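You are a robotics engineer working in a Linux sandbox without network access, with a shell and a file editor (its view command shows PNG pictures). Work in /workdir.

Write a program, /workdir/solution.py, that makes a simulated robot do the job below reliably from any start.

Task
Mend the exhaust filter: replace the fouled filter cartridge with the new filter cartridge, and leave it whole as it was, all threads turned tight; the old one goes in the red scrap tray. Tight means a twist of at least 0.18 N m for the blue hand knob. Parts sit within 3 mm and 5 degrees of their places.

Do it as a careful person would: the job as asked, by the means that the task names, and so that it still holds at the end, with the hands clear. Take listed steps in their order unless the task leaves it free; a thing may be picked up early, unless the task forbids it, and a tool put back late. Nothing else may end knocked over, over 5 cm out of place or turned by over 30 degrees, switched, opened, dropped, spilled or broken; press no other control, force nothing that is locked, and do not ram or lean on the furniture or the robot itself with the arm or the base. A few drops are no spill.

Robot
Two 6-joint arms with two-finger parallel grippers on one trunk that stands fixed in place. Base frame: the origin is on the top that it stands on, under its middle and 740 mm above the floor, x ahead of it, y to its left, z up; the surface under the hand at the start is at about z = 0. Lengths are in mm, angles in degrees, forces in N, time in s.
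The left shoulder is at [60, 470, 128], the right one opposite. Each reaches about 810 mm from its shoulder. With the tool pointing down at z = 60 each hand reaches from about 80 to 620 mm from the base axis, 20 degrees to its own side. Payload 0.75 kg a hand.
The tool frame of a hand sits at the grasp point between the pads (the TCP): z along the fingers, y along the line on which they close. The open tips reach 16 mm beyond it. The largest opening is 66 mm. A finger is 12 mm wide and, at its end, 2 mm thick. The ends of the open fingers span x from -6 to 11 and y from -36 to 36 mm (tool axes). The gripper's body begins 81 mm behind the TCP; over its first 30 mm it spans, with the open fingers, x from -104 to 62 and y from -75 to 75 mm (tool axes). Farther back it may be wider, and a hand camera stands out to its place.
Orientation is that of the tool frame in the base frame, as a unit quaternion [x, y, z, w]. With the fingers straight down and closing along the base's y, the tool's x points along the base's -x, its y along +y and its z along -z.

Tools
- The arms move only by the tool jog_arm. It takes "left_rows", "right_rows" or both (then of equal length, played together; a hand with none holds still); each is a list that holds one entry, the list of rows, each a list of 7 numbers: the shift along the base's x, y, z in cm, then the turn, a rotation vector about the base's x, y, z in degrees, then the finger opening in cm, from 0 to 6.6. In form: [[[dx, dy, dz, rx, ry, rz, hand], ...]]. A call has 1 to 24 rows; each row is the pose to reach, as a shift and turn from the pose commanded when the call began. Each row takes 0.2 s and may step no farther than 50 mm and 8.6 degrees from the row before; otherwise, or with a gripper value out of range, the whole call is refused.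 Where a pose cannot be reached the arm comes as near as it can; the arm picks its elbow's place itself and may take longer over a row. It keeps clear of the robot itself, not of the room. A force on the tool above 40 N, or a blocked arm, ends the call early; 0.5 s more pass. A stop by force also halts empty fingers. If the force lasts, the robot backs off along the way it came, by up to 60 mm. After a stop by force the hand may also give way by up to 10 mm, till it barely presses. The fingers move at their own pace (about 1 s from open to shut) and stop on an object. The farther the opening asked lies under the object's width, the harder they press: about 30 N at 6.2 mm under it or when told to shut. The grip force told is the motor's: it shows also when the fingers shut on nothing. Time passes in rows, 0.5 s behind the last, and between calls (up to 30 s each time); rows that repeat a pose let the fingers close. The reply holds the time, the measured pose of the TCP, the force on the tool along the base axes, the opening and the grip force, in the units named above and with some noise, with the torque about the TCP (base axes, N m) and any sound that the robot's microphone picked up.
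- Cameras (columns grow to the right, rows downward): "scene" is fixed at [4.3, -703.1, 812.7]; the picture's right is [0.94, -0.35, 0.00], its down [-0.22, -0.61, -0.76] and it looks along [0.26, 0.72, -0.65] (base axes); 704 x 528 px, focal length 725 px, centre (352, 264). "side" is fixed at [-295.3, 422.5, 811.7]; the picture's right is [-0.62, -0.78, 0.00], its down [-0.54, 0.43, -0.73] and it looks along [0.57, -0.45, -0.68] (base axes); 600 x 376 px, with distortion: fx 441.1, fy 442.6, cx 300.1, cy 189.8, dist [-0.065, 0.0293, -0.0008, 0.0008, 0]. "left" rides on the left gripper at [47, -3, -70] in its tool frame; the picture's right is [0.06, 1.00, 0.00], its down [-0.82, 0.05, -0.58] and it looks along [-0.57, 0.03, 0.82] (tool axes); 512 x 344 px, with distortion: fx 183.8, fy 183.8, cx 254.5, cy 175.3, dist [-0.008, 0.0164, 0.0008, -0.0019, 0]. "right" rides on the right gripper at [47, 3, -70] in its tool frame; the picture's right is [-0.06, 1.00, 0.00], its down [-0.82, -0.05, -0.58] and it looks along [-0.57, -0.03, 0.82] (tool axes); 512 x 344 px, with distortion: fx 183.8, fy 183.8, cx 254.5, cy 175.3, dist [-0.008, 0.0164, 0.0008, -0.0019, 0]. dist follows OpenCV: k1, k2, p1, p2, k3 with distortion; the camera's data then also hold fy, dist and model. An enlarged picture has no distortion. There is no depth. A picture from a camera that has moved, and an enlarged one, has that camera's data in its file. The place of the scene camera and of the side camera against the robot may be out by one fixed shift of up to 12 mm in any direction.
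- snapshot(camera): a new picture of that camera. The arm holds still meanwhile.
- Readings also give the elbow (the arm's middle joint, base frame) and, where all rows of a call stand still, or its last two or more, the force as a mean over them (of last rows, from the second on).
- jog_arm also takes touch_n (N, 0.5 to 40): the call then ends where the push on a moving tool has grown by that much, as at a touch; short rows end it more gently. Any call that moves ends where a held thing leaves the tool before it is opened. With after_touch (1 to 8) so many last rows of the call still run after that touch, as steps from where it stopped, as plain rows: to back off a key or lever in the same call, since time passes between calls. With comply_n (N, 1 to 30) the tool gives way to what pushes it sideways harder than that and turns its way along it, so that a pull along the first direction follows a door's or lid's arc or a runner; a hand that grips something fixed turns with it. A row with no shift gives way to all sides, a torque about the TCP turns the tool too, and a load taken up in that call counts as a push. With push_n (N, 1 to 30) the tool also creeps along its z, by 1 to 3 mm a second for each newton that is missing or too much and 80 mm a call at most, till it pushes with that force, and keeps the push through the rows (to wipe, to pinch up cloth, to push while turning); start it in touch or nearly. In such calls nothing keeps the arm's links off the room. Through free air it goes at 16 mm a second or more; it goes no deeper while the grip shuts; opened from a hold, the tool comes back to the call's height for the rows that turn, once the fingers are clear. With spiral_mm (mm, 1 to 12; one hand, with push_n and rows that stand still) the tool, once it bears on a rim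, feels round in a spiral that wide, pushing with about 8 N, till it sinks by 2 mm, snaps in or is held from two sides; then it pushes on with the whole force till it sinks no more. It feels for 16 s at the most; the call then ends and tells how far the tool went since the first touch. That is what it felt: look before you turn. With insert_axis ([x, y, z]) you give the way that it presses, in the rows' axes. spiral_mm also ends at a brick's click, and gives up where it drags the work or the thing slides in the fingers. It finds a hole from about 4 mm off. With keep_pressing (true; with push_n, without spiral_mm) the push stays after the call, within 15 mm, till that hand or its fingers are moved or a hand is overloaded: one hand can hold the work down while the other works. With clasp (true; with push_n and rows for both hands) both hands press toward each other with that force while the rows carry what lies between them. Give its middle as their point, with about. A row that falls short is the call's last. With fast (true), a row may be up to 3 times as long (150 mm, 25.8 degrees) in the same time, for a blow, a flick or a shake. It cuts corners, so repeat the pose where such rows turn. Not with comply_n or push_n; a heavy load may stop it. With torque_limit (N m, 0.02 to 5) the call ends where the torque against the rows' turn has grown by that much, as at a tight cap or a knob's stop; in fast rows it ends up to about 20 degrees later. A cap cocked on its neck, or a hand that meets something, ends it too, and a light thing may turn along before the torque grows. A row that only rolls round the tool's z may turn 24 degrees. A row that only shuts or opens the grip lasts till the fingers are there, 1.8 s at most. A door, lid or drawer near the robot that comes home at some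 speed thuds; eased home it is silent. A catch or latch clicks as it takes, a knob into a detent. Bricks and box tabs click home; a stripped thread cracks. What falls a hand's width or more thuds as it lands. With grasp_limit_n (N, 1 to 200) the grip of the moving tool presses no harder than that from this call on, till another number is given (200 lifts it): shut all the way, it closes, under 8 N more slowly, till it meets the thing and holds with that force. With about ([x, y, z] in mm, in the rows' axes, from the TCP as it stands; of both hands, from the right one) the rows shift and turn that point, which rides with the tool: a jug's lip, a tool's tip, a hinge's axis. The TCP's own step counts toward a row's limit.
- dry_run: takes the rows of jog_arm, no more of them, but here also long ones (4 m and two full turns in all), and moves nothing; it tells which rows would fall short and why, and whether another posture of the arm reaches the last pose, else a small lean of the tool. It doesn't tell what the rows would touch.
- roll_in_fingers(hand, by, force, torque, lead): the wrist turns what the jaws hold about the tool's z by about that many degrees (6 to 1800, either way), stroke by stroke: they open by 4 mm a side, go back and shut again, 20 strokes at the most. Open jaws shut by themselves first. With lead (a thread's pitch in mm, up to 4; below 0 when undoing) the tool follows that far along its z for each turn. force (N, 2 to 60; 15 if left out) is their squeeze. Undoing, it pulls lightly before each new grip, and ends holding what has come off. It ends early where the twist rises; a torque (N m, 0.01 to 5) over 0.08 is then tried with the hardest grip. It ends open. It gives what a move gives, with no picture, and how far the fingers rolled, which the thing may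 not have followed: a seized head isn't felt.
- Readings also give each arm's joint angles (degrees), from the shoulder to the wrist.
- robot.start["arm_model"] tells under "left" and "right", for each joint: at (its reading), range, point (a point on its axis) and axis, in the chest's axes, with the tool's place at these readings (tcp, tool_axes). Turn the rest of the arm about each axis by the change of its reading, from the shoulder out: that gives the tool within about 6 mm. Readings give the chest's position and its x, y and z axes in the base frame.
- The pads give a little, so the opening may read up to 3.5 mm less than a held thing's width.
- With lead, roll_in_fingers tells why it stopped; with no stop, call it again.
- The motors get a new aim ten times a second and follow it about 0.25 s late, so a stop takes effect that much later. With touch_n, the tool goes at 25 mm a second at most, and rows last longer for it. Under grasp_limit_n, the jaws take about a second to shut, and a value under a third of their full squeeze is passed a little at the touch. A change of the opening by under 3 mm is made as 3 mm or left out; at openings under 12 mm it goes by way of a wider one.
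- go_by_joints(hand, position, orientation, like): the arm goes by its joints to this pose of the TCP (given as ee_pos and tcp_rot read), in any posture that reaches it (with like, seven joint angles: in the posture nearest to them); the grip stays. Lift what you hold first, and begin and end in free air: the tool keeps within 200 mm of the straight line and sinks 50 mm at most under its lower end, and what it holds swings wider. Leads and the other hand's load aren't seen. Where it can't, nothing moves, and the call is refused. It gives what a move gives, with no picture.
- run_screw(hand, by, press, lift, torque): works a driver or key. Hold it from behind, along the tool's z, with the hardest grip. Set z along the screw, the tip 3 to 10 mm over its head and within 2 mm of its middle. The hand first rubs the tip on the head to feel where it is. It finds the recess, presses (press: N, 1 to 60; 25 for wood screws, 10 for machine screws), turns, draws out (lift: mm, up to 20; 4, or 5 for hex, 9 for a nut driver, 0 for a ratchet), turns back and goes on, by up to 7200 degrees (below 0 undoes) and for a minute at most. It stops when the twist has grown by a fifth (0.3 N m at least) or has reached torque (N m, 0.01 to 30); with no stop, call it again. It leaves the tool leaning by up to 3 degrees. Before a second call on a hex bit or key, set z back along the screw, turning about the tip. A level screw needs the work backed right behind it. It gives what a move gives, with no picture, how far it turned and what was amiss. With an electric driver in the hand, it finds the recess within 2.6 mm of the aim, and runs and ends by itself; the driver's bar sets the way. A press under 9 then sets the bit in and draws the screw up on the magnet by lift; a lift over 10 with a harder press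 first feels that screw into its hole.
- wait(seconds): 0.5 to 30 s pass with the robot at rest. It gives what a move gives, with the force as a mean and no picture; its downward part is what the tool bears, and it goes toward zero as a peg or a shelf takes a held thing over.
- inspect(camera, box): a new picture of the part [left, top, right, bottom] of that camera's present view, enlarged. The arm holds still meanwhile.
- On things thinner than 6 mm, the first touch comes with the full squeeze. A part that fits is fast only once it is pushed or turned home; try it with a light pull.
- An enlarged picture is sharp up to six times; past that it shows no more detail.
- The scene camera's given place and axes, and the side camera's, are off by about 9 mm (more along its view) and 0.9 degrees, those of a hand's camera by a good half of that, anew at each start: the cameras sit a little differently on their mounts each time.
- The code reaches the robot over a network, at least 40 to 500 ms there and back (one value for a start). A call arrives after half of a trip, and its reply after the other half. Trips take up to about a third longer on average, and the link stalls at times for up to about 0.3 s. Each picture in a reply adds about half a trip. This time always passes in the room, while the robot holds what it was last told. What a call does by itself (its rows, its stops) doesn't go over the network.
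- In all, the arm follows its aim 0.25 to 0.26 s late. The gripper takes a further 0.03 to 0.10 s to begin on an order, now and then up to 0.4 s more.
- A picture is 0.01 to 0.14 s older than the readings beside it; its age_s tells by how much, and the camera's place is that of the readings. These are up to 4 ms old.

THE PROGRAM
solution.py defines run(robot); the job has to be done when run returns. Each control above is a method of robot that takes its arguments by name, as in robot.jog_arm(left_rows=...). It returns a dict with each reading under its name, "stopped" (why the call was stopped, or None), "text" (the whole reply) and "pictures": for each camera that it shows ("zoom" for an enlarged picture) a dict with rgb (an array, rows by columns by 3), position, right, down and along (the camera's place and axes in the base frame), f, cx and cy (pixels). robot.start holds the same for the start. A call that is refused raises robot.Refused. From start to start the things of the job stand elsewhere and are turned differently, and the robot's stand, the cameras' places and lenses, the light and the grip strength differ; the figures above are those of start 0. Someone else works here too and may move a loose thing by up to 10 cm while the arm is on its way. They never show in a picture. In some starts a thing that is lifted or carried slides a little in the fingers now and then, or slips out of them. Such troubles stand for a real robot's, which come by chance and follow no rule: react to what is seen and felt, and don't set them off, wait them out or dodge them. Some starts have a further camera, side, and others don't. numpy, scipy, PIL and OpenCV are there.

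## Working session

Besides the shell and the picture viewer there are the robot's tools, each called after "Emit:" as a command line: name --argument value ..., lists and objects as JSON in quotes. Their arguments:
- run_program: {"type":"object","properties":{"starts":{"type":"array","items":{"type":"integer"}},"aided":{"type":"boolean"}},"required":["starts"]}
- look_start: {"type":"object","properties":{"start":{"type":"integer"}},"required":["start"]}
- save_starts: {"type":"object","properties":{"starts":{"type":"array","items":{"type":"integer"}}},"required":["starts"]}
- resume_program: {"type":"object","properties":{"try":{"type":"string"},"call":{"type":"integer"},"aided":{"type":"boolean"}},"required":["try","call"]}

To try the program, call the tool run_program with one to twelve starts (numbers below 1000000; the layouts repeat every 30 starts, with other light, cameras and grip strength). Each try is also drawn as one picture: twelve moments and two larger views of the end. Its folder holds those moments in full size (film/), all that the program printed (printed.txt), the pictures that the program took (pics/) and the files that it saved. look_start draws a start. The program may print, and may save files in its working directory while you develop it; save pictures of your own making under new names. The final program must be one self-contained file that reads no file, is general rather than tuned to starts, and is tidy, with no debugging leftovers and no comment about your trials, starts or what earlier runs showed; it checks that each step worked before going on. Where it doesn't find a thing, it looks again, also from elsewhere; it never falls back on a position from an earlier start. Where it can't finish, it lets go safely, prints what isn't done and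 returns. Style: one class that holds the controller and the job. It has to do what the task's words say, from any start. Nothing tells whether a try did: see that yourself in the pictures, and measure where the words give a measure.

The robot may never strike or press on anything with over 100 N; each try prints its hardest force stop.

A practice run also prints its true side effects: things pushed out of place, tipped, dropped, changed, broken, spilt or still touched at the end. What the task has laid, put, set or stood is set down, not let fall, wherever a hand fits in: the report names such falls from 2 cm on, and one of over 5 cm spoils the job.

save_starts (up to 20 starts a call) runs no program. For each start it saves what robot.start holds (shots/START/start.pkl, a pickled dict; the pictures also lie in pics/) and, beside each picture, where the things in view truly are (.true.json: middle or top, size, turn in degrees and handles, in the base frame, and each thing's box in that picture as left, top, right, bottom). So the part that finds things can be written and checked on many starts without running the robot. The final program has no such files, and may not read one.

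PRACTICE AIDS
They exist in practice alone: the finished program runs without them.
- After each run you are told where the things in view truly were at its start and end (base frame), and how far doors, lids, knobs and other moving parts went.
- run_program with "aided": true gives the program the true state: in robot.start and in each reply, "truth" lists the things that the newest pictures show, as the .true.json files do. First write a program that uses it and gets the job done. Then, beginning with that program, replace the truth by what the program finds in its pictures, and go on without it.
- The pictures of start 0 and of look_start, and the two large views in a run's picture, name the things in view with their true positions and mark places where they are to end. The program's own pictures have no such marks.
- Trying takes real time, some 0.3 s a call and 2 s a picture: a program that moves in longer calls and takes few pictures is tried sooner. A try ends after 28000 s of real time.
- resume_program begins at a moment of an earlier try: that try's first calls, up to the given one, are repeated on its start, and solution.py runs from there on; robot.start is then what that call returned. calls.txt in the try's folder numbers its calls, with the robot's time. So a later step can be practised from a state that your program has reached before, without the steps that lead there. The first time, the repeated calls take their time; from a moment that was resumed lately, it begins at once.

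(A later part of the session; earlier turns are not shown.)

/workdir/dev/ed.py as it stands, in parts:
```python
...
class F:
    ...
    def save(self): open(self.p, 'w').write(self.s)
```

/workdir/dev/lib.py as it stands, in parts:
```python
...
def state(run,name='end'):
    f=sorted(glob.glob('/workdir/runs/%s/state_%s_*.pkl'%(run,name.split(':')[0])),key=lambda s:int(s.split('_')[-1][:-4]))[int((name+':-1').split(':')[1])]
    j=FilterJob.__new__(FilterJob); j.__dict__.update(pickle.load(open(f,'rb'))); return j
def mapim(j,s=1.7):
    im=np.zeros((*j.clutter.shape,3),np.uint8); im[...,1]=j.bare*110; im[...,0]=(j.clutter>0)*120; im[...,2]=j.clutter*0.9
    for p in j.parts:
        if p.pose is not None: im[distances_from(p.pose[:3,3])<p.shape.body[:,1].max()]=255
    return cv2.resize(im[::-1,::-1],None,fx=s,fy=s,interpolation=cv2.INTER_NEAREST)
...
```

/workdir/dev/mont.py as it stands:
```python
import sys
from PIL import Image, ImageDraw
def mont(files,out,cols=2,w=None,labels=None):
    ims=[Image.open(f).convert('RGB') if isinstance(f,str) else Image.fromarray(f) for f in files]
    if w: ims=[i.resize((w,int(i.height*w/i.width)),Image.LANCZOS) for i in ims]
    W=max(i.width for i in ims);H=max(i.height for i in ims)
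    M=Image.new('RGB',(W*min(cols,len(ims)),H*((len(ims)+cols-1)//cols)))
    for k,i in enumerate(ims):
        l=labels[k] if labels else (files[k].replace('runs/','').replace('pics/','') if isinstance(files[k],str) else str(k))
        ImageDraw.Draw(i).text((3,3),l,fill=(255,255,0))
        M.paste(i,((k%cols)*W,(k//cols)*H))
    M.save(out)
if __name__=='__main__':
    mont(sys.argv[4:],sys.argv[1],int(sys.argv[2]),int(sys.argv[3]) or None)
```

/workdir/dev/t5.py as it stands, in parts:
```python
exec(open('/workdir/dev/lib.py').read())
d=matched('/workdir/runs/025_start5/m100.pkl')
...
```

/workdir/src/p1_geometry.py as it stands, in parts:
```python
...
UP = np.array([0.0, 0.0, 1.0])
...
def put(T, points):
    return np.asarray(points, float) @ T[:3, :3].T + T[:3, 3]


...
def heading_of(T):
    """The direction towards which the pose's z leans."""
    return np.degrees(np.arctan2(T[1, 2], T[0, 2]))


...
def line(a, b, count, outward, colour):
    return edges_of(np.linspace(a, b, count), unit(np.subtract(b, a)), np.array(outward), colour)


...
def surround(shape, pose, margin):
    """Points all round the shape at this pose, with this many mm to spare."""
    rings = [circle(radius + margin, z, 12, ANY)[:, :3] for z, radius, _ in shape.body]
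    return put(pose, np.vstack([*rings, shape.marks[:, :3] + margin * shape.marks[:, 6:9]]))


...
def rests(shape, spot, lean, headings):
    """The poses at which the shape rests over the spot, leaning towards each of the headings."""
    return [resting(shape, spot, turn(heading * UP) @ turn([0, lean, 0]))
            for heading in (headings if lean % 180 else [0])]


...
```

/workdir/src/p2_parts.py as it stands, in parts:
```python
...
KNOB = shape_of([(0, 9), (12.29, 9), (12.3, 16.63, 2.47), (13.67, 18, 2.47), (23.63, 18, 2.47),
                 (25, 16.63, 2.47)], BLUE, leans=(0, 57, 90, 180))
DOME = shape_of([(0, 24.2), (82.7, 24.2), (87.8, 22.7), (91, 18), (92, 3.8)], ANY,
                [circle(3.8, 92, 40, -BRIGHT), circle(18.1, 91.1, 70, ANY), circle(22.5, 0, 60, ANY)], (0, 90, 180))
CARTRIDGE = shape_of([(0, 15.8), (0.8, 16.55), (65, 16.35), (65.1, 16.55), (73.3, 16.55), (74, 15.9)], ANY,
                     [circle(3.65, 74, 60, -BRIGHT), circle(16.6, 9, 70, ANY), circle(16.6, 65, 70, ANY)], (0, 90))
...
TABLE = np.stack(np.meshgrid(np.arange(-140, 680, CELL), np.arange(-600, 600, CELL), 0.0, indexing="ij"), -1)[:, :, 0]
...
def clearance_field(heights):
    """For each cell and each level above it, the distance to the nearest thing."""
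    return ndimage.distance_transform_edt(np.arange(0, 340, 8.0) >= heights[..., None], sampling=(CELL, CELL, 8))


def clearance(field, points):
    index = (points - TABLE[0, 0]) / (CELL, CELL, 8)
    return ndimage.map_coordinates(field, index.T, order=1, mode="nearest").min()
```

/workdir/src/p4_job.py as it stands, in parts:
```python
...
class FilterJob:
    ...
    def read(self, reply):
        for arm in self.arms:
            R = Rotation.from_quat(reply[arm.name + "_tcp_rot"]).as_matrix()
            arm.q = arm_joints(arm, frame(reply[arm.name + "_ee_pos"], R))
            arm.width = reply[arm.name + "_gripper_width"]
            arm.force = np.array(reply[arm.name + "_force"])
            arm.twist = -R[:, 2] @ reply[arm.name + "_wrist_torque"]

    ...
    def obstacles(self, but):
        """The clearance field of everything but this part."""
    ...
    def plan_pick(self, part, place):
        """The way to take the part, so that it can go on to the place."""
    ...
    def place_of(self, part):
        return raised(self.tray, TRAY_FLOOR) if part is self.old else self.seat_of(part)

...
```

```bash
cd /workdir; for r in runs/026_*; do echo "$r: $(grep '  turn' $r/log.txt | awk '{print $6}' | tr '\n' ' ' | rev | cut -c1-110 | rev)"; done; grep -H "STOP\|SOUND\|RECOVER" runs/026_*/log.txt | cut -c1-190; ls runs/026_start52; cat runs/026_start52/printed.txt
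```

```text
runs/026_start49: 
runs/026_start50: 
runs/026_start51: 
runs/026_start52: 
runs/026_start53: 
runs/026_start54: 
runs/026_start55: 
runs/026_start56: 
runs/026_start57: 
runs/026_start58: 
runs/026_start59: 
runs/026_start60: 
runs/026_start49/log.txt:   STOP 612: stopped in row 9 (right hand): the torque grew by the amount asked; the commanded pose is now the measured one
runs/026_start50/log.txt:   STOP 653: stopped in row 9 (right hand): the torque grew by the amount asked; the commanded pose is now the measured one
runs/026_start51/log.txt:   STOP 655: stopped in row 10 (right hand): the torque grew by the amount asked; the commanded pose is now the measured one
runs/026_start52/log.txt:   STOP 262: stopped in row 12 (right hand): the held thing left the tool; the commanded pose is now the measured one
runs/026_start52/log.txt:RECOVER LookupError('the dome has slipped') 113
runs/026_start52/log.txt:   STOP 616: stopped in row 8 (right hand): the torque grew by the amount asked; the commanded pose is now the measured one
runs/026_start53/log.txt:   STOP 535: stopped in row 10 (right hand): the torque grew by the amount asked; the commanded pose is now the measured one
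runs/026_start54/log.txt:   STOP 662: stopped in row 7 (right hand): the torque grew by the amount asked; the commanded pose is now the measured one
runs/026_start55/log.txt:   STOP 600: stopped in row 9 (left hand): the torque grew by the amount asked; the commanded pose is now the measured one
runs/026_start56/log.txt:   STOP 581: stopped in row 9 (right hand): the torque grew by the amount asked; the commanded pose is now the measured one
runs/026_start57/log.txt:   STOP 613: stopped in row 9 (right hand): the torque grew by the amount asked; the commanded pose is now the measured one
runs/026_start58/log.txt:   STOP 584: stopped in row 3 (left hand): the torque grew by the amount asked; the commanded pose is now the measured one
runs/026_start59/log.txt:   STOP 602: stopped in row 8 (left hand): the torque grew by the amount asked; the commanded pose is now the measured one
runs/026_start60/log.txt:   STOP 606: stopped in row 4 (left hand): the torque grew by the amount asked; the commanded pose is now the measured one
calls.txt
film
film.png
log.txt
m015.pkl
m016.pkl
m017.pkl
m018.pkl
m019.pkl
m020.pkl
m021.pkl
m022.pkl
m023.pkl
m024.pkl
m025.pkl
m026.pkl
m027.pkl
m028.pkl
m029.pkl
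m030.pkl
m032.pkl
m033.pkl
m035.pkl
m036.pkl
m037.pkl
m038.pkl
m039.pkl
m040.pkl
m041.pkl
m042.pkl
m043.pkl
m044.pkl
m045.pkl
m046.pkl
m047.pkl
m048.pkl
m049.pkl
m050.pkl
m051.pkl
m052.pkl
m053.pkl
m054.pkl
o001.jpg
o002.jpg
o003.jpg
o004.jpg
o005.jpg
o006.jpg
o007.jpg
o008.jpg
o009.jpg
o010.jpg
o011.jpg
o012.jpg
o013.jpg
o015.jpg
o016.jpg
o017.jpg
o018.jpg
o019.jpg
o020.jpg
o021.jpg
o022.jpg
o023.jpg
o024.jpg
o025.jpg
o026.jpg
o027.jpg
o028.jpg
o029.jpg
o030.jpg
o032.jpg
o033.jpg
o035.jpg
o036.jpg
o037.jpg
o038.jpg
o039.jpg
o040.jpg
o041.jpg
o042.jpg
o043.jpg
o044.jpg
o045.jpg
o046.jpg
o047.jpg
o048.jpg
o049.jpg
o050.jpg
o051.jpg
o052.jpg
o053.jpg
o054.jpg
pics
printed.txt
s001.pkl
s002.pkl
s003.pkl
s004.pkl
s005.pkl
s006.pkl
s014.pkl
s031.pkl
s034.pkl
solution.py
state_end_320.pkl
state_pick_103.pkl
state_pick_116.pkl
state_pick_137.pkl
state_pick_167.pkl
state_pick_198.pkl
state_pick_229.pkl
state_recover_113.pkl
state_scrap_151.pkl
state_screw_240.pkl
state_set_aside_127.pkl
state_set_aside_91.pkl
state_thread_179.pkl
state_thread_212.pkl
state_tighten_286.pkl
state_unscrew_38.pkl
> the dome has slipped
The cartridge is changed and the knob is tight.bash: rev: command not found
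bash: rev: command not found
bash: rev: command not found
bash: rev: command not found
bash: rev: command not found
bash: rev: command not found
bash: rev: command not found
bash: rev: command not found
bash: rev: command not found
bash: rev: command not found
bash: rev: command not found
bash: rev: command not found
bash: rev: command not found
bash: rev: command not found
bash: rev: command not found
bash: rev: command not found
bash: rev: command not found
bash: rev: command not found
bash: rev: command not found
bash: rev: command not found
bash: rev: command not found
bash: rev: command not found
bash: rev: command not found
bash: rev: command not found
```

```bash
cd /workdir; ./L 026_start52 | grep -v "settle\|width 3[34]" | cut -c1-140 | head -120
```

```text
left [-0.45  0.25  0.35  1.17 -1.5   3.39] [ 0.47  2.05  1.7   0.28 -0.16  0.19]
right [-0.11 -0.12 -0.8  -0.34 -0.15 -0.21] [ 1.97  3.63 -4.44  0.13  0.22  0.03]
base [ 289.05 -120.75] sightings 20
  tray [312. 166.] 90
LOCATE new cartridge 33
  v15 CARTRIDGE sup 0.86 sh 1.00 d [-0.8  0.1 -2.2] at [ 117.3 -245.1   -2.2] lean 0.7
  located [ 116.84 -245.33   34.81] lean 1 heading -154 low -2.4 cpu 14.3
UNSCREW  call 38 t 109
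  press -8 short 7.8 [-0.11  0.08  0.16] F [ -0.1  -0.2 -19.7] foot [ 288.42 -120.21  141.02]
  press -8 short 7.8 [-0.11  0.08  0.16] F [ -0.5   0.8 -29.4] foot [ 288.37 -120.54  142.  ]
  press -8 short 7.9 [-0.1   0.09  0.06] F [  0.3   0.4 -22.7] foot [ 288.32 -120.36  142.61]
  press -8 short 1.9 [-0.68  0.47  9.9 ] F [ 0.3  0.7 -4. ] foot [ 287.92 -120.21  155.52]
  v16 KNOB sup 0.98 sh 1.00 d [ 1.5 -0.3  0.7] at [ 289.7 -120.4  156.3] lean 1.4
  v17 KNOB sup 0.96 sh 1.00 d [1.4 0.6 0.5] at [ 290.7 -118.9  191. ] lean 1.7
SET_ASIDE  call 91 t 215 right
  set_down [ 148. -120.    0.] lean 0 tool tilt 2
  v18 KNOB sup 0.98 sh 1.00 d [0.5 1.2 0.2] at [ 148.4 -120.4   52.2] lean 0.5
  press -10 short 1.7 [-1.   -2.82  8.32] F [0.  0.3 2.3] foot [ 146.96 -122.95    8.32]
  press 2 short 1.3 [-1.09 -3.31 -0.66] F [-1.2 -3.1 11.3] foot [ 146.87 -123.43   -0.66]
  press 6 short 5.3 [-0.1   0.19 -0.7 ] F [-2.3 -7.9 14.7] foot [ 147.95 -119.69   -0.7 ]
  v19 KNOB sup 1.00 sh 1.00 d [-0.4 -0.  -1.1] at [ 147.6 -119.5   -1.1] lean 0.3
PICK  call 103 t 242 dome
  plan dome right 64 [ 289.05 -120.75   92.  ] lean 0 tilt 0 yaw 0 cpu 0.6
  v20 DOME sup 0.91 sh 0.91 d [0.5 0.3 1.2] at [ 289.6 -120.6   47.2] lean 0.2
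  v21 DOME sup 0.80 sh 0.93 d [-0.4  0.2  0.2] at [ 288.8 -120.8   47.4] lean 0.7
  width 47.5
   STOP 262: stopped in row 12 (right hand): the held thing left the tool; the commanded pose is now the measured one
RECOVER LookupError('the dome has slipped') 113
LOCATE dome 114
  v22 DOME sup 0.86 sh 0.92 d [ 0.4 -0.2 -1.4] at [ 289.5 -121.1   46.6] lean 0.2
  located [ 289.48 -120.97   92.57] lean 0 heading 94 low 46.5 cpu 0.3
PICK  call 116 t 266 dome
  plan dome right 64 [ 289.48 -120.97   92.57] lean 0 tilt 0 yaw 0 cpu 0.7
  v23 DOME sup 0.91 sh 0.92 d [0.4 0.1 0.4] at [ 289.9 -121.    47. ] lean 0.3
  v24 DOME sup 0.92 sh 0.92 d [0.5 0.4 0.2] at [ 290.4 -120.9   47.2] lean 0.2
  width 47.5
  v25 DOME sup 0.87 sh 1.00 d [-0.   0.9  0.1] at [ 292.3 -117.3  162.2] lean 0.5
SET_ASIDE  call 127 t 282 right
  set_down [ 288. -304.    0.] lean 0 tool tilt 1
  v26 DOME sup 0.89 sh 1.00 d [-0.4  0.1 -0. ] at [ 285.1 -307.7   50.8] lean 0.3
  press -10 short 3.2 [-4.03 -1.07  6.84] F [1.1 0.3 0.3] foot [ 283.68 -305.63    6.84]
  press 2 short 1.7 [-4.36 -0.79 -0.32] F [-6.6 -4.3 19.8] foot [ 283.35 -305.22   -0.33]
  v27 DOME sup 0.85 sh 1.00 d [-1.6  0.   1. ] at [ 282.2 -305.3    1. ] lean 0.5
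PICK  call 137 t 300 fouled cartridge
  plan fouled cartridge left 60 [ 289.05 -120.75   83.  ] lean 0 tilt 32 yaw -60 cpu 1.2
  v28 CARTRIDGE sup 0.78 sh 0.69 d [-1.   0.2  0.1] at [ 288.3 -121.1   46.1] lean 0.9
  v29 CARTRIDGE sup 0.75 sh 0.89 d [-0.5  1.1  0.4] at [ 287.8 -120.2   46.5] lean 0.3
  width 30.7
  v30 CARTRIDGE sup 0.75 sh 1.00 d [-0.5  0.   0.2] at [ 287.7 -120.   161.9] lean 0.3
SCRAP  call 151 t 326 left
  tray [312. 166.] 90
  set_down [312. 166.   4.] lean 0 tool tilt 31
  v32 CARTRIDGE sup 0.75 sh 1.00 d [-0.2  0.5 -0.5] at [310.1 168.3  55.9] lean 0.2
  press -10 short 4.2 [-1.4   3.29  5.76] F [-0.8  0.1  2.1] foot [310.5  169.29   9.76]
  press 2 short 2.0 [-0.02 -0.24 -0.  ] F [-2.5  3.4  7.1] foot [312.2  165.58   4.  ]
  press 6 short 5.9 [ 0.08 -0.28 -0.11] F [-4.6  4.1 16.6] foot [312.74 165.43   3.89]
  v33 CARTRIDGE sup 0.90 sh 0.81 d [ 1.4  0.6 -1.2] at [314.9 165.8   2.8] lean 1.1
  tray [312. 166.] 90
PICK  call 167 t 354 new cartridge
  plan new cartridge right 60 [ 116.84 -245.33   34.81] lean 1 tilt 16 yaw -75 cpu 0.6
  v35 CARTRIDGE sup 0.89 sh 1.00 d [0.6 1.  2.3] at [ 117.6 -244.5    0.1] lean 0.3
  v36 CARTRIDGE sup 0.78 sh 1.00 d [ 0.2 -0.7 -0. ] at [ 118.1 -246.5    0. ] lean 2.1
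  width 30.4
  v37 CARTRIDGE sup 0.80 sh 1.00 d [0.4 3.2 0.4] at [ 119.  -240.7  161.9] lean 0.4
THREAD  call 179 t 378 right
  v38 BASE sup 0.93 sh 0.70 d [1.6 0.4 0.9] at [ 291.  -120.4    0.9] lean 0.2
  v39 CARTRIDGE sup 0.75 sh 1.00 d [-1.2  0.2 -0.6] at [ 287.8 -121.7  156.6] lean 0.5
  v40 CARTRIDGE sup 0.78 sh 1.00 d [-0.3  0.2 -0.2] at [ 289.9 -121.9   86.9] lean 0.3
  press -16 short 1.1 [ 0.41 -0.14 17.12] F [0.3 1.7 2.9] foot [ 291.38 -120.33   64.05]
  press 5 short 5.1 [0.89 0.01 0.14] F [-0.8  1.4 12.6] foot [ 292.11 -120.01   47.06]
  v41 CARTRIDGE sup 0.81 sh 0.89 d [-0.2  0.2 -0.1] at [ 291.7 -119.9   47. ] lean 0.3
PICK  call 198 t 406 dome
  plan dome right 64 [ 282.16 -305.26   46.99] lean 0 tilt 0 yaw 0 cpu 0.6
  v42 DOME sup 0.79 sh 1.00 d [-0.4 -0.   0.1] at [ 282.  -305.2    1.1] lean 0.4
  v43 DOME sup 0.83 sh 1.00 d [ 0.3  0.4 -0.1] at [ 282.6 -304.9    1. ] lean 0.4
  width 47.5
  v44 DOME sup 0.85 sh 1.00 d [ 0.6 -0.6  0.1] at [ 285.5 -303.3  165.6] lean 0.3
THREAD  call 212 t 428 right
  v45 BASE sup 0.99 sh 0.60 d [0.7 0.7 0.7] at [ 289.9 -120.1    0.7] lean 0.1
  v46 DOME sup 0.84 sh 1.00 d [0.  0.  0.2] at [ 288.3 -120.7  158.3] lean 0.4
  v47 DOME sup 0.89 sh 1.00 d [-0.2  0.  -0.1] at [ 288.7 -121.    69. ] lean 0.2
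  press 0 short 0.4 [ 0.54 -0.28  0.38] F [1.8 3.2 1.4] foot [ 290.57 -120.26   47.08]
  press 5 short 5.1 [ 0.44 -0.17  0.08] F [-0.1  0.5 13. ] foot [ 290.47 -120.03   46.79]
  v48 DOME sup 0.86 sh 0.93 d [-0.4  0.1  0.2] at [ 289.8 -120.1   47. ] lean 0.1
PICK  call 229 t 453 knob
  plan knob right 22 [ 147.61 -119.48   11.39] lean 0 tilt 0 yaw 75 cpu 0.7
  v49 KNOB sup 0.98 sh 1.00 d [-0.1  0.2 -0.1] at [ 147.6 -119.3   -1.2] lean 0.2
  v50 KNOB sup 1.00 sh 1.00 d [0.2 0.3 0. ] at [ 147.8 -119.    -1.2] lean 0.0
  v51 KNOB sup 0.98 sh 1.00 d [-0.5  0.3  0.1] at [ 148.4 -116.7  187.9] lean 0.6
SCREW  call 240 t 474 right
  v52 BASE sup 0.95 sh 0.45 d [1.2 0.7 2.7] at [ 290.4 -120.8    2.7] lean 0.4
  v53 KNOB sup 0.96 sh 1.00 d [1.3 0.4 0. ] at [ 288.1 -121.7  159. ] lean 1.2
  press 5 short 2.9 [-1.33 -1.3  -2.1 ] F [-0.9 -1.3 11.3] foot [ 288.6  -121.12  144.33]
  press -8 short 7.8 [-0.11 -0.    0.19] F [  1.2   2.3 -29.8] foot [ 289.42 -121.45  143.29]
  width 32.5
  width 32.8
TIGHTEN  call 286 t 558 right
  turn 60 q -101 twist 0.07 z 139.10
  turn 60 q -41 twist 0.02 z 138.93
  turn 60 q 19 twist 0.01 z 138.76
  turn 60 q 79 twist 0.02 z 138.59
  turn 60 q 140 twist 0.04 z 138.43
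  turn 60 q -101 twist 0.06 z 138.26
  turn 60 q -41 twist 0.09 z 138.10
  turn 60 q 19 twist -0.01 z 137.93
  turn 60 q 80 twist 0.04 z 137.76
   STOP 616: stopped in row 8 (right hand): the torque grew by the amount asked; the commanded pose is now the measured one
  turn 60 q 106 twist -0.15 z 137.69
  turn 3 q 106 twist 0.22 z 137.69
  turn 3 q 109 twist 0.25 z 137.68
  turn 3 q 111 twist 0.34 z 137.67
  turn 3 q 114 twist 0.40 z 137.67
  v54 KNOB sup 0.84 sh 1.00 d [-0.6  0.1  0.2] at [ 290.  -120.1  137.4] lean 1.7
```

```bash
cd /workdir; for r in runs/026_*; do echo "$r: $(grep '  turn' $r/log.txt | awk '{print $6}' | tail -14 | tr '\n' ' ')"; done; grep -h SOUND runs/02[2-5]_*/log.txt | head -5; head -c 600 runs/026_start52/calls.txt; grep -n -i "thud\|crack\|click" -r runs/025_start5/calls.txt runs/023_start2/calls.txt | head
```

```text
runs/026_start49: 0.04 0.08 0.03 0.04 0.02 0.04 0.06 0.09 0.04 -0.24 0.23 0.33 0.40 
runs/026_start50: 0.04 0.08 0.03 0.05 0.10 0.06 0.06 0.03 0.06 -0.16 0.21 0.28 0.34 0.42 
runs/026_start51: 0.04 0.04 0.03 0.02 0.03 0.05 0.04 0.03 0.01 -0.11 0.30 0.32 0.37 0.45 
runs/026_start52: 0.07 0.02 0.01 0.02 0.04 0.06 0.09 -0.01 0.04 -0.15 0.22 0.25 0.34 0.40 
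runs/026_start53: 0.05 0.07 -0.00 0.04 0.06 0.02 0.06 0.02 0.05 -0.34 0.16 0.36 0.44 
runs/026_start54: 0.05 0.02 0.06 0.03 0.06 0.03 0.03 0.05 -0.21 0.23 0.32 0.38 0.38 0.48 
runs/026_start55: 0.05 0.04 0.03 -0.01 0.07 0.10 0.08 0.04 0.02 -0.24 0.22 0.34 0.42 
runs/026_start56: 0.04 0.03 0.01 0.06 0.05 0.02 0.05 0.04 0.06 -0.24 0.21 0.33 0.44 
runs/026_start57: 0.10 0.05 0.01 0.02 -0.01 0.05 0.04 0.04 0.07 -0.26 0.20 0.28 0.39 0.44 
runs/026_start58: 0.07 0.08 0.03 0.07 0.06 0.03 0.05 0.05 0.07 -0.14 0.23 0.29 0.40 0.43 
runs/026_start59: 0.06 0.06 0.07 0.06 0.03 0.03 0.04 0.05 0.05 -0.08 0.28 0.33 0.41 
runs/026_start60: 0.04 0.04 0.05 0.05 0.06 -0.03 0.01 0.12 0.06 0.09 -0.28 0.20 0.38 0.44 
   SOUND 233 heard: thud
   SOUND 237 heard: thud, thud
   SOUND 230 heard: thud
   SOUND 405 heard: thud
1 1.4 s wait
2 1.6 s snapshot
3 1.9 s snapshot
4 4.7 s jog_arm
5 8.2 s jog_arm
6 8.4 s snapshot
7 10.8 s jog_arm
8 11.0 s snapshot
9 13.2 s jog_arm
10 13.3 s snapshot
11 17.0 s jog_arm
12 20.2 s jog_arm
13 20.4 s snapshot
14 22.6 s jog_arm
15 22.7 s snapshot
16 24.9 s jog_arm
17 25.1 s snapshot
18 28.4 s jog_arm
19 28.6 s inspect
20 35.8 s jog_arm
21 36.0 s inspect
22 42.3 s jog_arm
23 42.5 s inspect
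24 48.6 s jog_arm
25 48.8 s inspect
26 55.0 s jog_arm
27 59.3 s jog_arm
28 64.7 s jog_arm
29 64.9 s inspect
30 71.6 s jog_arm
31 71.8 s inspect
32 78.3 s jog_arm
33 78.5 s inspect
34 101.5 s jog_a
```

```bash
cd /workdir; cat > dev/cover.py <<'EOF'
exec(open('/workdir/dev/lib.py').read())
def st(run,name):
    j=state(run,name); j.clutter_field=clearance_field(np.maximum(j.clutter,1))
    for p,s in zip(j.parts,(KNOB,DOME,CARTRIDGE,CARTRIDGE)): p.shape=s
    return j
rng=np.random.default_rng(int(sys.argv[1])); ims=[]
for run in sys.argv[2:]:
    j=st(run,'thread:0')
    for a in j.arms: a.held=None
    j.new.pose=None
    im=mapim(j,2.5); n=bad=0
    for k in range(120):
        part=[j.knob,j.dome,j.new][k%3]; keep=part.pose
        field=j.obstacles(part)
        while True:
            spot=np.array([rng.normal(210,100),j.base[1,3]+rng.normal(0,170),0])
            lean=rng.choice([57,57,180] if part is j.knob else [90])
            pose=rests(part.shape,spot,lean,[rng.uniform(0,360)])[0]
            if spot[0]>-60 and clearance(field,surround(part.shape,pose,0))>0.1: break
        part.pose=pose; n+=1
        try: j.plan_pick(part,j.place_of(part)); ok=True
        except LookupError: ok=False; bad+=1; print(run,part.name,spot[:2].round(),lean,round(heading_of(pose)))
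        part.pose=keep
        def px(p): return (int((TABLE.shape[1]-1-(p[1]+600)/4)*2.5),int((TABLE.shape[0]-1-(p[0]+140)/4)*2.5))
        cv2.line(im,px(pose[:3,3]),px(put(pose,part.shape.length*UP)),(255,255,0) if ok else (255,0,0),1 if ok else 3)
    print(run,bad,'of',n); ims.append(im)
Image.fromarray(np.hstack(ims)).save('v/cover%s.png'%sys.argv[1])
EOF
(python3 dev/cover.py 1 026_start53 > v/c1.txt &  python3 dev/cover.py 2 026_start56 > v/c2.txt; wait); cat v/c1.txt v/c2.txt; python3 dev/mont.py v/a.png 2 750 v/cover1.png v/cover2.png
```

```text
026_start53 new cartridge [ 230. -199.] 90 -130
026_start53 new cartridge [ 175. -372.] 90 -41
026_start53 dome [ 238. -317.] 90 145
026_start53 dome [ 93. -12.] 90 75
026_start53 new cartridge [259. -93.] 90 109
026_start53 new cartridge [ 285. -175.] 90 48
026_start53 knob [ 354. -228.] 57 19
026_start53 knob [ 343. -350.] 57 -68
026_start53 dome [ 287. -323.] 90 18
026_start53 new cartridge [ 132. -151.] 90 104
026_start53 dome [ 227. -185.] 90 60
026_start53 dome [  11. -341.] 90 15
026_start53 knob [ 85. -24.] 57 -101
026_start53 new cartridge [281. 202.] 90 -28
026_start53 new cartridge [ 162. -180.] 90 -72
026_start53 15 of 120
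026_start56 dome [390. 181.] 90 68
026_start56 new cartridge [288. 336.] 90 -110
026_start56 new cartridge [ 128. -280.] 90 103
026_start56 dome [230. -79.] 90 -65
026_start56 knob [382. -63.] 57 -109
026_start56 knob [217. 246.] 57 -38
026_start56 new cartridge [254. -83.] 90 124
026_start56 new cartridge [272. -93.] 90 -27
026_start56 knob [ 115. -271.] 57 -106
026_start56 knob [362.   2.] 57 -140
026_start56 new cartridge [ 175. -206.] 90 -68
026_start56 dome [335. -49.] 90 73
026_start56 12 of 120
```

View /workdir/v/a.png

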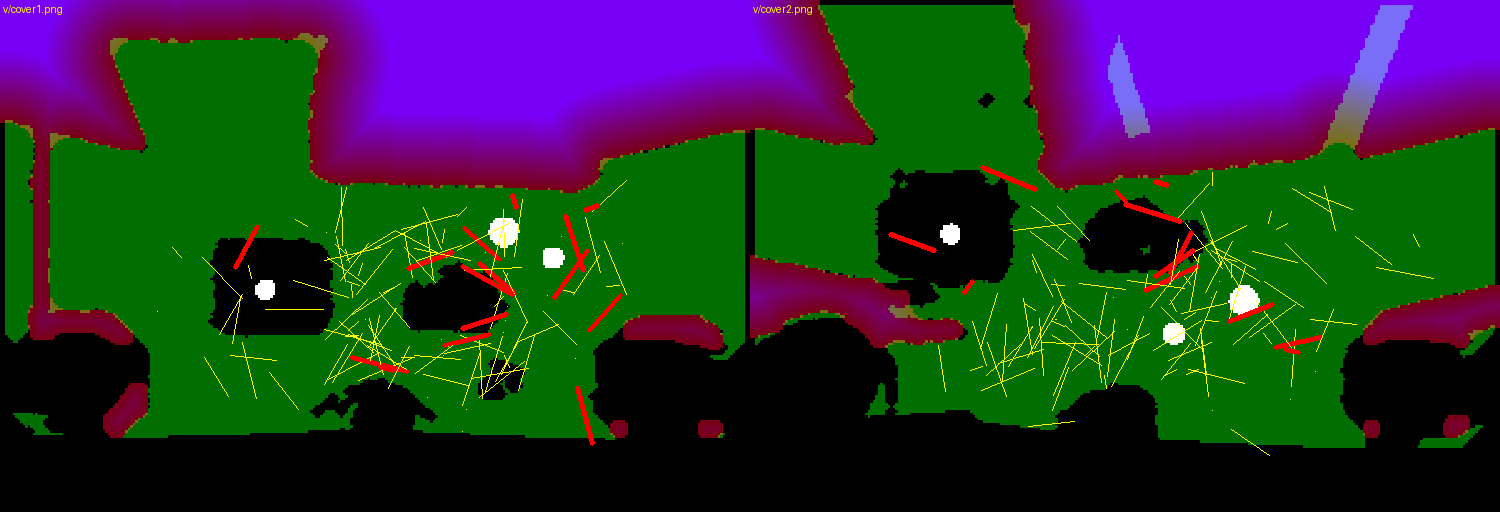

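```bash
cd /workdir; sed -e 's/^    j.new.pose=None/    j.new.pose=None\n    for p in j.parts: p.gape=p.width+8/' dev/cover.py > dev/cover2.py; (python3 dev/cover2.py 1 026_start53 > v/c1.txt &  python3 dev/cover2.py 2 026_start56 > v/c2.txt; wait); cat v/c1.txt v/c2.txt
```

```text
026_start53 new cartridge [172. 227.] 90 -30
026_start53 new cartridge [ 175. -372.] 90 -41
026_start53 dome [ 238. -317.] 90 145
026_start53 new cartridge [ 285. -175.] 90 48
026_start53 dome [181. 125.] 90 90
026_start53 knob [ 354. -228.] 57 19
026_start53 new cartridge [162. 218.] 90 -9
026_start53 dome [ 287. -323.] 90 18
026_start53 dome [ 227. -185.] 90 60
026_start53 dome [  11. -341.] 90 15
026_start53 knob [ 85. -24.] 57 -101
026_start53 new cartridge [ 303. -210.] 90 -179
026_start53 new cartridge [ 162. -180.] 90 -72
026_start53 13 of 120
026_start56 new cartridge [ 128. -280.] 90 103
026_start56 knob [382. -63.] 57 -109
026_start56 knob [217. 246.] 57 -38
026_start56 new cartridge [272. -93.] 90 -27
026_start56 knob [ 115. -271.] 57 -106
026_start56 knob [362.   2.] 57 -140
026_start56 new cartridge [ 175. -206.] 90 -68
026_start56 dome [335. -49.] 90 73
026_start56 8 of 120
```

Emit:
run_program --starts '[61,62,63,64,65,66,67,68,69,70,71,72]'

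```text
start 61: the program ran to its end; ended at 623 s after 297 calls; force stops 0; side effects: none; picture: runs/027_start61/film.png
truly, at the start (base frame, mm): new filter cartridge middle [55.0, -68.0, 37.0], turned 166.0 degrees; steel filter dome middle [235.0, -20.0, 92.0], turned -90.0 degrees; blue hand knob middle [235.0, -20.0, 150.0], turned -90.0 degrees; scrap top [255.0, 265.0, 4.0], turned -90.0 degrees; red scrap tray middle [255.0, 265.0, 18.0], turned -90.0 degrees; filter leaflet middle [420.0, -165.0, 133.0], turned -87.0 degrees
truly, at the end (base frame, mm): new filter cartridge middle [235.0, -20.0, 83.0], turned 45.0 degrees; steel filter dome middle [235.0, -19.0, 92.0], turned -90.0 degrees; blue hand knob middle [235.0, -20.0, 150.0], turned -28.0 degrees; fouled filter cartridge middle [253.0, 270.0, 41.0], turned -15.0 degrees; scrap top [255.0, 265.0, 4.0], turned -90.0 degrees; red scrap tray middle [255.0, 265.0, 18.0], turned -90.0 degrees; filter leaflet middle [420.0, -165.0, 133.0], turned -87.0 degrees
The cartridge is changed and the knob is tight.

start 62: the program ran to its end; ended at 626 s after 316 calls; force stops 0; side effects: none; picture: runs/027_start62/film.png
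truly, at the start (base frame, mm): new filter cartridge middle [279.0, -26.0, 37.0], turned -93.0 degrees; steel filter dome middle [285.0, -120.0, 92.0], turned -90.0 degrees; blue hand knob middle [285.0, -120.0, 150.0], turned -90.0 degrees; scrap top [305.0, 165.0, 4.0], turned -90.0 degrees; red scrap tray middle [305.0, 165.0, 18.0], turned -90.0 degrees; filter leaflet middle [588.0, -50.0, 133.0], turned -110.0 degrees
truly, at the end (base frame, mm): new filter cartridge middle [285.0, -120.0, 83.0], turned 175.0 degrees; steel filter dome middle [285.0, -121.0, 92.0], turned -88.0 degrees; blue hand knob middle [285.0, -120.0, 150.0], turned -174.0 degrees; fouled filter cartridge middle [304.0, 169.0, 41.0], turned -15.0 degrees; scrap top [305.0, 165.0, 4.0], turned -90.0 degrees; red scrap tray middle [305.0, 165.0, 18.0], turned -90.0 degrees
The cartridge is changed and the knob is tight.

start 63: the program ran to its end; ended at 612 s after 320 calls; force stops 0; side effects: none; picture: runs/027_start63/film.png
truly, at the start (base frame, mm): new filter cartridge middle [190.0, -191.0, 37.0], turned 133.0 degrees; steel filter dome middle [185.0, -70.0, 92.0], turned -90.0 degrees; blue hand knob middle [185.0, -70.0, 150.0], turned -90.0 degrees; scrap top [205.0, 215.0, 4.0], turned -90.0 degrees; filter leaflet middle [451.0, -53.0, 133.0], turned -96.0 degrees; red scrap tray middle [205.0, 215.0, 18.0], turned -90.0 degrees
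truly, at the end (base frame, mm): new filter cartridge middle [185.0, -70.0, 83.0], turned 133.0 degrees; steel filter dome middle [186.0, -70.0, 92.0], turned -91.0 degrees; blue hand knob middle [185.0, -70.0, 150.0], turned -25.0 degrees; fouled filter cartridge middle [204.0, 217.0, 41.0], turned -16.0 degrees; scrap top [205.0, 215.0, 4.0], turned -90.0 degrees; red scrap tray middle [205.0, 215.0, 18.0], turned -90.0 degrees
The cartridge is changed and the knob is tight.

start 64: the program ran to its end; ended at 565 s after 308 calls; force stops 0; side effects: none; picture: runs/027_start64/film.png
truly, at the start (base frame, mm): new filter cartridge middle [358.0, 94.0, 37.0], turned -144.0 degrees; steel filter dome middle [285.0, 30.0, 92.0], turned -90.0 degrees; blue hand knob middle [285.0, 30.0, 150.0], turned -90.0 degrees; scrap top [305.0, 315.0, 4.0], turned -90.0 degrees; red scrap tray middle [305.0, 315.0, 18.0], turned -90.0 degrees; filter leaflet middle [610.0, 127.0, 133.0], turned -99.0 degrees
truly, at the end (base frame, mm): new filter cartridge middle [285.0, 30.0, 83.0], turned -101.0 degrees; steel filter dome middle [285.0, 30.0, 92.0], turned -95.0 degrees; blue hand knob middle [285.0, 30.0, 150.0], turned -24.0 degrees; fouled filter cartridge middle [305.0, 318.0, 41.0], turned -99.0 degrees; scrap top [305.0, 315.0, 4.0], turned -90.0 degrees; red scrap tray middle [305.0, 315.0, 18.0], turned -90.0 degrees
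The cartridge is changed and the knob is tight.

start 65: the program ran to its end; ended at 600 s after 327 calls; force stops 0; side effects: none; picture: runs/027_start65/film.png
truly, at the start (base frame, mm): new filter cartridge middle [338.0, -181.0, 37.0], turned -145.0 degrees; steel filter dome middle [285.0, -120.0, 92.0], turned -90.0 degrees; blue hand knob middle [285.0, -120.0, 150.0], turned -90.0 degrees; scrap top [305.0, 165.0, 4.0], turned -90.0 degrees; filter leaflet middle [550.0, -90.0, 133.0], turned -84.0 degrees; red scrap tray middle [305.0, 165.0, 18.0], turned -90.0 degrees
truly, at the end (base frame, mm): new filter cartridge middle [285.0, -120.0, 83.0], turned -143.0 degrees; steel filter dome middle [285.0, -121.0, 92.0], turned -90.0 degrees; blue hand knob middle [285.0, -120.0, 150.0], turned 23.0 degrees; fouled filter cartridge middle [303.0, 169.0, 41.0], turned -15.0 degrees; scrap top [305.0, 165.0, 4.0], turned -90.0 degrees; red scrap tray middle [305.0, 165.0, 18.0], turned -90.0 degrees
The cartridge is changed and the knob is tight.

start 66: the program ran to its end; ended at 594 s after 301 calls; force stops 0; side effects: none; picture: runs/027_start66/film.png
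truly, at the start (base frame, mm): new filter cartridge middle [161.0, -214.0, 37.0], turned -103.0 degrees; steel filter dome middle [185.0, -70.0, 92.0], turned -90.0 degrees; blue hand knob middle [185.0, -70.0, 150.0], turned -90.0 degrees; scrap top [205.0, 215.0, 4.0], turned -90.0 degrees; filter leaflet middle [529.0, -61.0, 133.0], turned -97.0 degrees; red scrap tray middle [205.0, 215.0, 18.0], turned -90.0 degrees
truly, at the end (base frame, mm): new filter cartridge middle [185.0, -70.0, 83.0], turned -104.0 degrees; steel filter dome middle [185.0, -69.0, 92.0], turned -100.0 degrees; blue hand knob middle [185.0, -70.0, 150.0], turned 36.0 degrees; fouled filter cartridge middle [207.0, 221.0, 41.0], turned -15.0 degrees; scrap top [205.0, 215.0, 4.0], turned -90.0 degrees; red scrap tray middle [205.0, 215.0, 18.0], turned -90.0 degrees
The cartridge is changed and the knob is tight.

start 67: the program ran to its end; ended at 596 s after 307 calls; force stops 0; side effects: none; picture: runs/027_start67/film.png
truly, at the start (base frame, mm): new filter cartridge middle [246.0, 5.0, 37.0], turned -133.0 degrees; steel filter dome middle [185.0, -20.0, 92.0], turned -90.0 degrees; blue hand knob middle [185.0, -20.0, 150.0], turned -90.0 degrees; scrap top [205.0, 265.0, 4.0], turned -90.0 degrees; red scrap tray middle [205.0, 265.0, 18.0], turned -90.0 degrees; filter leaflet middle [513.0, -25.0, 133.0], turned -90.0 degrees
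truly, at the end (base frame, mm): new filter cartridge middle [185.0, -20.0, 83.0], turned 17.0 degrees; steel filter dome middle [185.0, -20.0, 92.0], turned -90.0 degrees; blue hand knob middle [185.0, -20.0, 150.0], turned -25.0 degrees; fouled filter cartridge middle [204.0, 265.0, 41.0], turned -16.0 degrees; scrap top [205.0, 265.0, 4.0], turned -90.0 degrees; red scrap tray middle [205.0, 265.0, 18.0], turned -90.0 degrees
The cartridge is changed and the knob is tight.

start 68: the program ran to its end; ended at 556 s after 287 calls; force stops 0; side effects: none; picture: runs/027_start68/film.png
truly, at the start (base frame, mm): new filter cartridge middle [287.0, -223.0, 37.0], turned -102.0 degrees; steel filter dome middle [185.0, -20.0, 92.0], turned -90.0 degrees; blue hand knob middle [185.0, -20.0, 150.0], turned -90.0 degrees; scrap top [205.0, 265.0, 4.0], turned -90.0 degrees; filter leaflet middle [454.0, -132.0, 133.0], turned -80.0 degrees; red scrap tray middle [205.0, 265.0, 18.0], turned -90.0 degrees
truly, at the end (base frame, mm): new filter cartridge middle [185.0, -20.0, 83.0], turned -13.0 degrees; steel filter dome middle [184.0, -20.0, 92.0], turned -83.0 degrees; blue hand knob middle [185.0, -20.0, 150.0], turned -26.0 degrees; fouled filter cartridge middle [202.0, 275.0, 41.0], turned 0.0 degrees; scrap top [205.0, 265.0, 4.0], turned -90.0 degrees; red scrap tray middle [205.0, 265.0, 18.0], turned -90.0 degrees; filter leaflet middle [454.0, -132.0, 133.0], turned -80.0 degrees
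The cartridge is changed and the knob is tight.

start 69: the program ran to its end; ended at 706 s after 339 calls; force stops 0; side effects: none; picture: runs/027_start69/film.png
truly, at the start (base frame, mm): new filter cartridge middle [191.0, 55.0, 37.0], turned 2.0 degrees; steel filter dome middle [235.0, -20.0, 92.0], turned -90.0 degrees; blue hand knob middle [235.0, -20.0, 150.0], turned -90.0 degrees; scrap top [255.0, 265.0, 4.0], turned -90.0 degrees; red scrap tray middle [255.0, 265.0, 18.0], turned -90.0 degrees; filter leaflet middle [461.0, -94.0, 133.0], turned -79.0 degrees
truly, at the end (base frame, mm): new filter cartridge middle [235.0, -20.0, 83.0], turned 48.0 degrees; steel filter dome middle [236.0, -20.0, 92.0], turned -92.0 degrees; blue hand knob middle [235.0, -20.0, 150.0], turned -20.0 degrees; fouled filter cartridge middle [255.0, 276.0, 41.0], turned 1.0 degrees; scrap top [255.0, 265.0, 4.0], turned -90.0 degrees; red scrap tray middle [255.0, 265.0, 18.0], turned -90.0 degrees; filter leaflet middle [461.0, -94.0, 133.0], turned -79.0 degrees
> the dome has slipped
> the dome is not where it was
The cartridge is changed and the knob is tight.

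start 70: the program ran to its end; ended at 568 s after 299 calls; force stops 0; side effects: none; picture: runs/027_start70/film.png
truly, at the start (base frame, mm): new filter cartridge middle [301.0, -243.0, 37.0], turned 88.0 degrees; steel filter dome middle [235.0, -70.0, 92.0], turned -90.0 degrees; blue hand knob middle [235.0, -70.0, 150.0], turned -90.0 degrees; scrap top [255.0, 215.0, 4.0], turned -90.0 degrees; red scrap tray middle [255.0, 215.0, 18.0], turned -90.0 degrees; filter leaflet middle [508.0, -82.0, 133.0], turned -102.0 degrees
truly, at the end (base frame, mm): new filter cartridge middle [235.0, -70.0, 83.0], turned 164.0 degrees; steel filter dome middle [235.0, -71.0, 92.0], turned -89.0 degrees; blue hand knob middle [235.0, -70.0, 150.0], turned -29.0 degrees; fouled filter cartridge middle [247.0, 224.0, 41.0], turned -17.0 degrees; scrap top [255.0, 215.0, 4.0], turned -90.0 degrees; red scrap tray middle [255.0, 215.0, 18.0], turned -90.0 degrees
The cartridge is changed and the knob is tight.

start 71: the program ran to its end; ended at 607 s after 303 calls; force stops 0; side effects: none; picture: runs/027_start71/film.png
truly, at the start (base frame, mm): new filter cartridge middle [224.0, -174.0, 37.0], turned 0.0 degrees; steel filter dome middle [285.0, -20.0, 92.0], turned -90.0 degrees; blue hand knob middle [285.0, -20.0, 150.0], turned -90.0 degrees; scrap top [305.0, 265.0, 4.0], turned -90.0 degrees; red scrap tray middle [305.0, 265.0, 18.0], turned -90.0 degrees; filter leaflet middle [530.0, -1.0, 133.0], turned -91.0 degrees
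truly, at the end (base frame, mm): new filter cartridge middle [285.0, -20.0, 83.0], turned -60.0 degrees; steel filter dome middle [285.0, -20.0, 92.0], turned -88.0 degrees; blue hand knob middle [285.0, -20.0, 150.0], turned -27.0 degrees; fouled filter cartridge middle [306.0, 270.0, 41.0], turned -38.0 degrees; scrap top [305.0, 265.0, 4.0], turned -90.0 degrees; red scrap tray middle [305.0, 265.0, 18.0], turned -90.0 degrees
The cartridge is changed and the knob is tight.

start 72: the program ran to its end; ended at 643 s after 315 calls; force stops 0; side effects: none; picture: runs/027_start72/film.png
truly, at the start (base frame, mm): new filter cartridge middle [17.0, -99.0, 37.0], turned -116.0 degrees; steel filter dome middle [185.0, -70.0, 92.0], turned -90.0 degrees; blue hand knob middle [185.0, -70.0, 150.0], turned -90.0 degrees; scrap top [205.0, 215.0, 4.0], turned -90.0 degrees; filter leaflet middle [424.0, -150.0, 133.0], turned -106.0 degrees; red scrap tray middle [205.0, 215.0, 18.0], turned -90.0 degrees
truly, at the end (base frame, mm): new filter cartridge middle [185.0, -70.0, 83.0], turned 124.0 degrees; steel filter dome middle [185.0, -69.0, 92.0], turned -88.0 degrees; blue hand knob middle [185.0, -70.0, 150.0], turned -35.0 degrees; fouled filter cartridge middle [210.0, 222.0, 41.0], turned 1.0 degrees; scrap top [205.0, 215.0, 4.0], turned -90.0 degrees; red scrap tray middle [205.0, 215.0, 18.0], turned -90.0 degrees; filter leaflet middle [424.0, -150.0, 133.0], turned -106.0 degrees
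The cartridge is changed and the knob is tight.
```

```bash
cd /workdir; for r in runs/026_* runs/027_*; do echo "$r: $(grep '  turn' $r/log.txt | tail -1) | $(grep 'plan knob' $r/log.txt | sed 's/.*tilt/tilt/' | tr '\n' ' ')"; done; ./L 027_start69 | grep -v "settle\|width 3[34]" | cut -c1-140 | awk '/RECOVER/{f=1} f' | head -70
```

```text
runs/026_start49:   turn 3 q 116 twist 0.40 z 137.66 | tilt 0 yaw 0 cpu 0.7 
runs/026_start50:   turn 3 q 116 twist 0.42 z 137.66 | tilt 0 yaw -90 cpu 0.7 
runs/026_start51:   turn 3 q 126 twist 0.45 z 137.64 | tilt 0 yaw -30 cpu 0.7 
runs/026_start52:   turn 3 q 114 twist 0.40 z 137.67 | tilt 0 yaw 75 cpu 0.7 
runs/026_start53:   turn 3 q 118 twist 0.44 z 137.66 | tilt 0 yaw 0 cpu 0.7 
runs/026_start54:   turn 3 q -127 twist 0.48 z 137.51 | tilt 0 yaw -60 cpu 0.7 
runs/026_start55:   turn 3 q 117 twist 0.42 z 137.66 | tilt 0 yaw 15 cpu 0.8 
runs/026_start56:   turn 3 q 114 twist 0.44 z 137.67 | tilt 0 yaw 30 cpu 0.8 
runs/026_start57:   turn 3 q 117 twist 0.44 z 137.66 | tilt 0 yaw 45 cpu 0.8 
runs/026_start58:   turn 3 q -145 twist 0.43 z 137.55 | tilt 0 yaw 45 cpu 0.8 
runs/026_start59:   turn 3 q 115 twist 0.41 z 137.67 | tilt 0 yaw 0 cpu 0.8 
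runs/026_start60:   turn 3 q -89 twist 0.44 z 137.40 | tilt 0 yaw 45 cpu 0.7 
runs/027_start61:   turn 3 q 111 twist 0.41 z 137.66 | tilt 0 yaw 0 cpu 0.7 
runs/027_start62:   turn 3 q 116 twist 0.47 z 137.66 | tilt 0 yaw 75 cpu 0.8 
runs/027_start63:   turn 3 q 119 twist 0.48 z 137.65 | tilt 0 yaw -15 cpu 0.7 
runs/027_start64:   turn 3 q 118 twist 0.43 z 137.65 | tilt 0 yaw 45 cpu 0.8 
runs/027_start65:   turn 3 q 121 twist 0.50 z 136.82 | tilt 0 yaw 60 cpu 0.8 
runs/027_start66:   turn 3 q 132 twist 0.49 z 137.61 | tilt 0 yaw 0 cpu 0.7 
runs/027_start67:   turn 3 q 118 twist 0.47 z 137.66 | tilt 0 yaw 0 cpu 0.7 
runs/027_start68:   turn 3 q 116 twist 0.45 z 137.65 | tilt 0 yaw 0 cpu 0.8 
runs/027_start69:   turn 3 q 116 twist 0.46 z 137.66 | tilt 0 yaw 0 cpu 0.7 
runs/027_start70:   turn 3 q 115 twist 0.41 z 137.66 | tilt 0 yaw -15 cpu 0.7 
runs/027_start71:   turn 3 q 114 twist 0.40 z 137.67 | tilt 0 yaw -45 cpu 0.7 
runs/027_start72:   turn 3 q 114 twist 0.43 z 137.67 | tilt 0 yaw 90 cpu 0.7 
RECOVER LookupError('the dome has slipped') 201
LOCATE dome 202
  v42 DOME sup 0.87 sh 1.00 d [-0.1  1.  -0.8] at [ 113.  -139.3   -0.8] lean 0.2
  located [ 112.91 -139.13   45.17] lean 0 heading 123 low -0.9 cpu 1.2
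PICK  call 206 t 448 dome
  plan dome right 64 [ 112.91 -139.13   45.17] lean 0 tilt 0 yaw 0 cpu 0.7
  v43 DOME sup 0.86 sh 1.00 d [0.5 1.2 0.7] at [ 113.9 -138.1   -0.1] lean 0.7
  v44 DOME sup 0.10 sh 1.00 d [ 9.4 -7.4 -4.1] at [ 123.3 -145.5   -4.2] lean 0.0
RECOVER LookupError('the dome is not where it was') 213
LOCATE dome 213
  v46 DOME sup 0.96 sh 1.00 d [-0.8  1.6 -0.3] at [125.6 -65.3  -0.3] lean 0.1
  located [125.52 -65.33  45.65] lean 0 heading -151 low -0.4 cpu 1.3
PICK  call 217 t 466 dome
  plan dome right 64 [125.52 -65.33  45.65] lean 0 tilt 0 yaw -45 cpu 0.6
  v47 DOME sup 0.83 sh 1.00 d [-0.5  1.2  1.5] at [125.  -64.3   1.2] lean 0.1
  v48 DOME sup 0.88 sh 1.00 d [0.1 0.1 0.3] at [125.2 -64.3   1.4] lean 0.2
  width 47.5
  v49 DOME sup 0.86 sh 1.00 d [-1.6 -1.   0.4] at [123.8 -64.3 161.5] lean 0.4
THREAD  call 230 t 489 right
  v50 BASE sup 0.98 sh 0.58 d [0.3 0.3 0.9] at [233.4 -24.4   0.9] lean 0.1
  v51 DOME sup 0.92 sh 1.00 d [ 0.  -0.2  0.4] at [232.3 -23.8 156.9] lean 0.4
  v52 DOME sup 0.91 sh 1.00 d [ 0.1 -0.3  0.1] at [231.7 -28.9  68. ] lean 0.4
  press 0 short 4.0 [0.08 0.45 4.02] F [ 1.   0.6 -0.5] foot [233.82 -23.1   50.96]
  press 5 short 5.8 [0.19 0.66 0.82] F [0.5 2.  6.7] foot [233.96 -22.78  47.76]
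  v53 DOME sup 0.68 sh 0.94 d [-0.2  0.6  0.7] at [233.9 -21.6  48.5] lean 1.5
PICK  call 253 t 522 knob
  plan knob right 22 [ 211.46 -196.06   11.86] lean 0 tilt 0 yaw 0 cpu 0.7
  v54 KNOB sup 0.94 sh 1.00 d [-0.2  0.2 -0.3] at [ 211.3 -195.9   -1. ] lean 0.1
  v55 KNOB sup 0.92 sh 1.00 d [0.1 0.2 0.4] at [ 211.3 -195.7   -0.5] lean 0.2
  v56 KNOB sup 0.96 sh 1.00 d [0.5 1.  0.8] at [ 214.  -192.6  188.2] lean 0.5
SCREW  call 267 t 546 right
  v57 BASE sup 0.98 sh 0.32 d [1.  0.9 3.4] at [234.6 -24.2   3.4] lean 0.4
  v58 KNOB sup 0.98 sh 1.00 d [ 0.3  0.1 -0. ] at [234.  -24.4 156.6] lean 1.5
  press 5 short 3.0 [-0.14 -0.16 -1.98] F [2.2 8.5 2.4] foot [233.76 -23.64 145.15]
  press -8 short 7.9 [-0.1  0.   0.1] F [  0.4   0.3 -24.8] foot [233.54 -23.73 143.83]
  width 32.8
TIGHTEN  call 308 t 632 right
  width 32.3
  turn 60 q -102 twist 0.04 z 139.10
  turn 60 q -42 twist 0.07 z 138.93
  turn 60 q 18 twist 0.04 z 138.76
  turn 60 q 79 twist 0.04 z 138.60
  turn 60 q 139 twist 0.04 z 138.43
  turn 60 q -102 twist 0.03 z 138.27
  turn 60 q -42 twist 0.09 z 138.10
  turn 60 q 18 twist 0.05 z 137.93
  turn 60 q 78 twist 0.02 z 137.76
   STOP 691: stopped in row 9 (right hand): the torque grew by the amount asked; the commanded pose is now the measured one
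  turn 60 q 109 twist -0.27 z 137.68
  turn 3 q 109 twist 0.22 z 137.68
  turn 3 q 111 twist 0.29 z 137.67
  turn 3 q 114 twist 0.38 z 137.67
  turn 3 q 116 twist 0.46 z 137.66
  v59 KNOB sup 0.76 sh 1.00 d [-1.4  0.1  0.8] at [233.2 -24.1 138.1] lean 1.1
```

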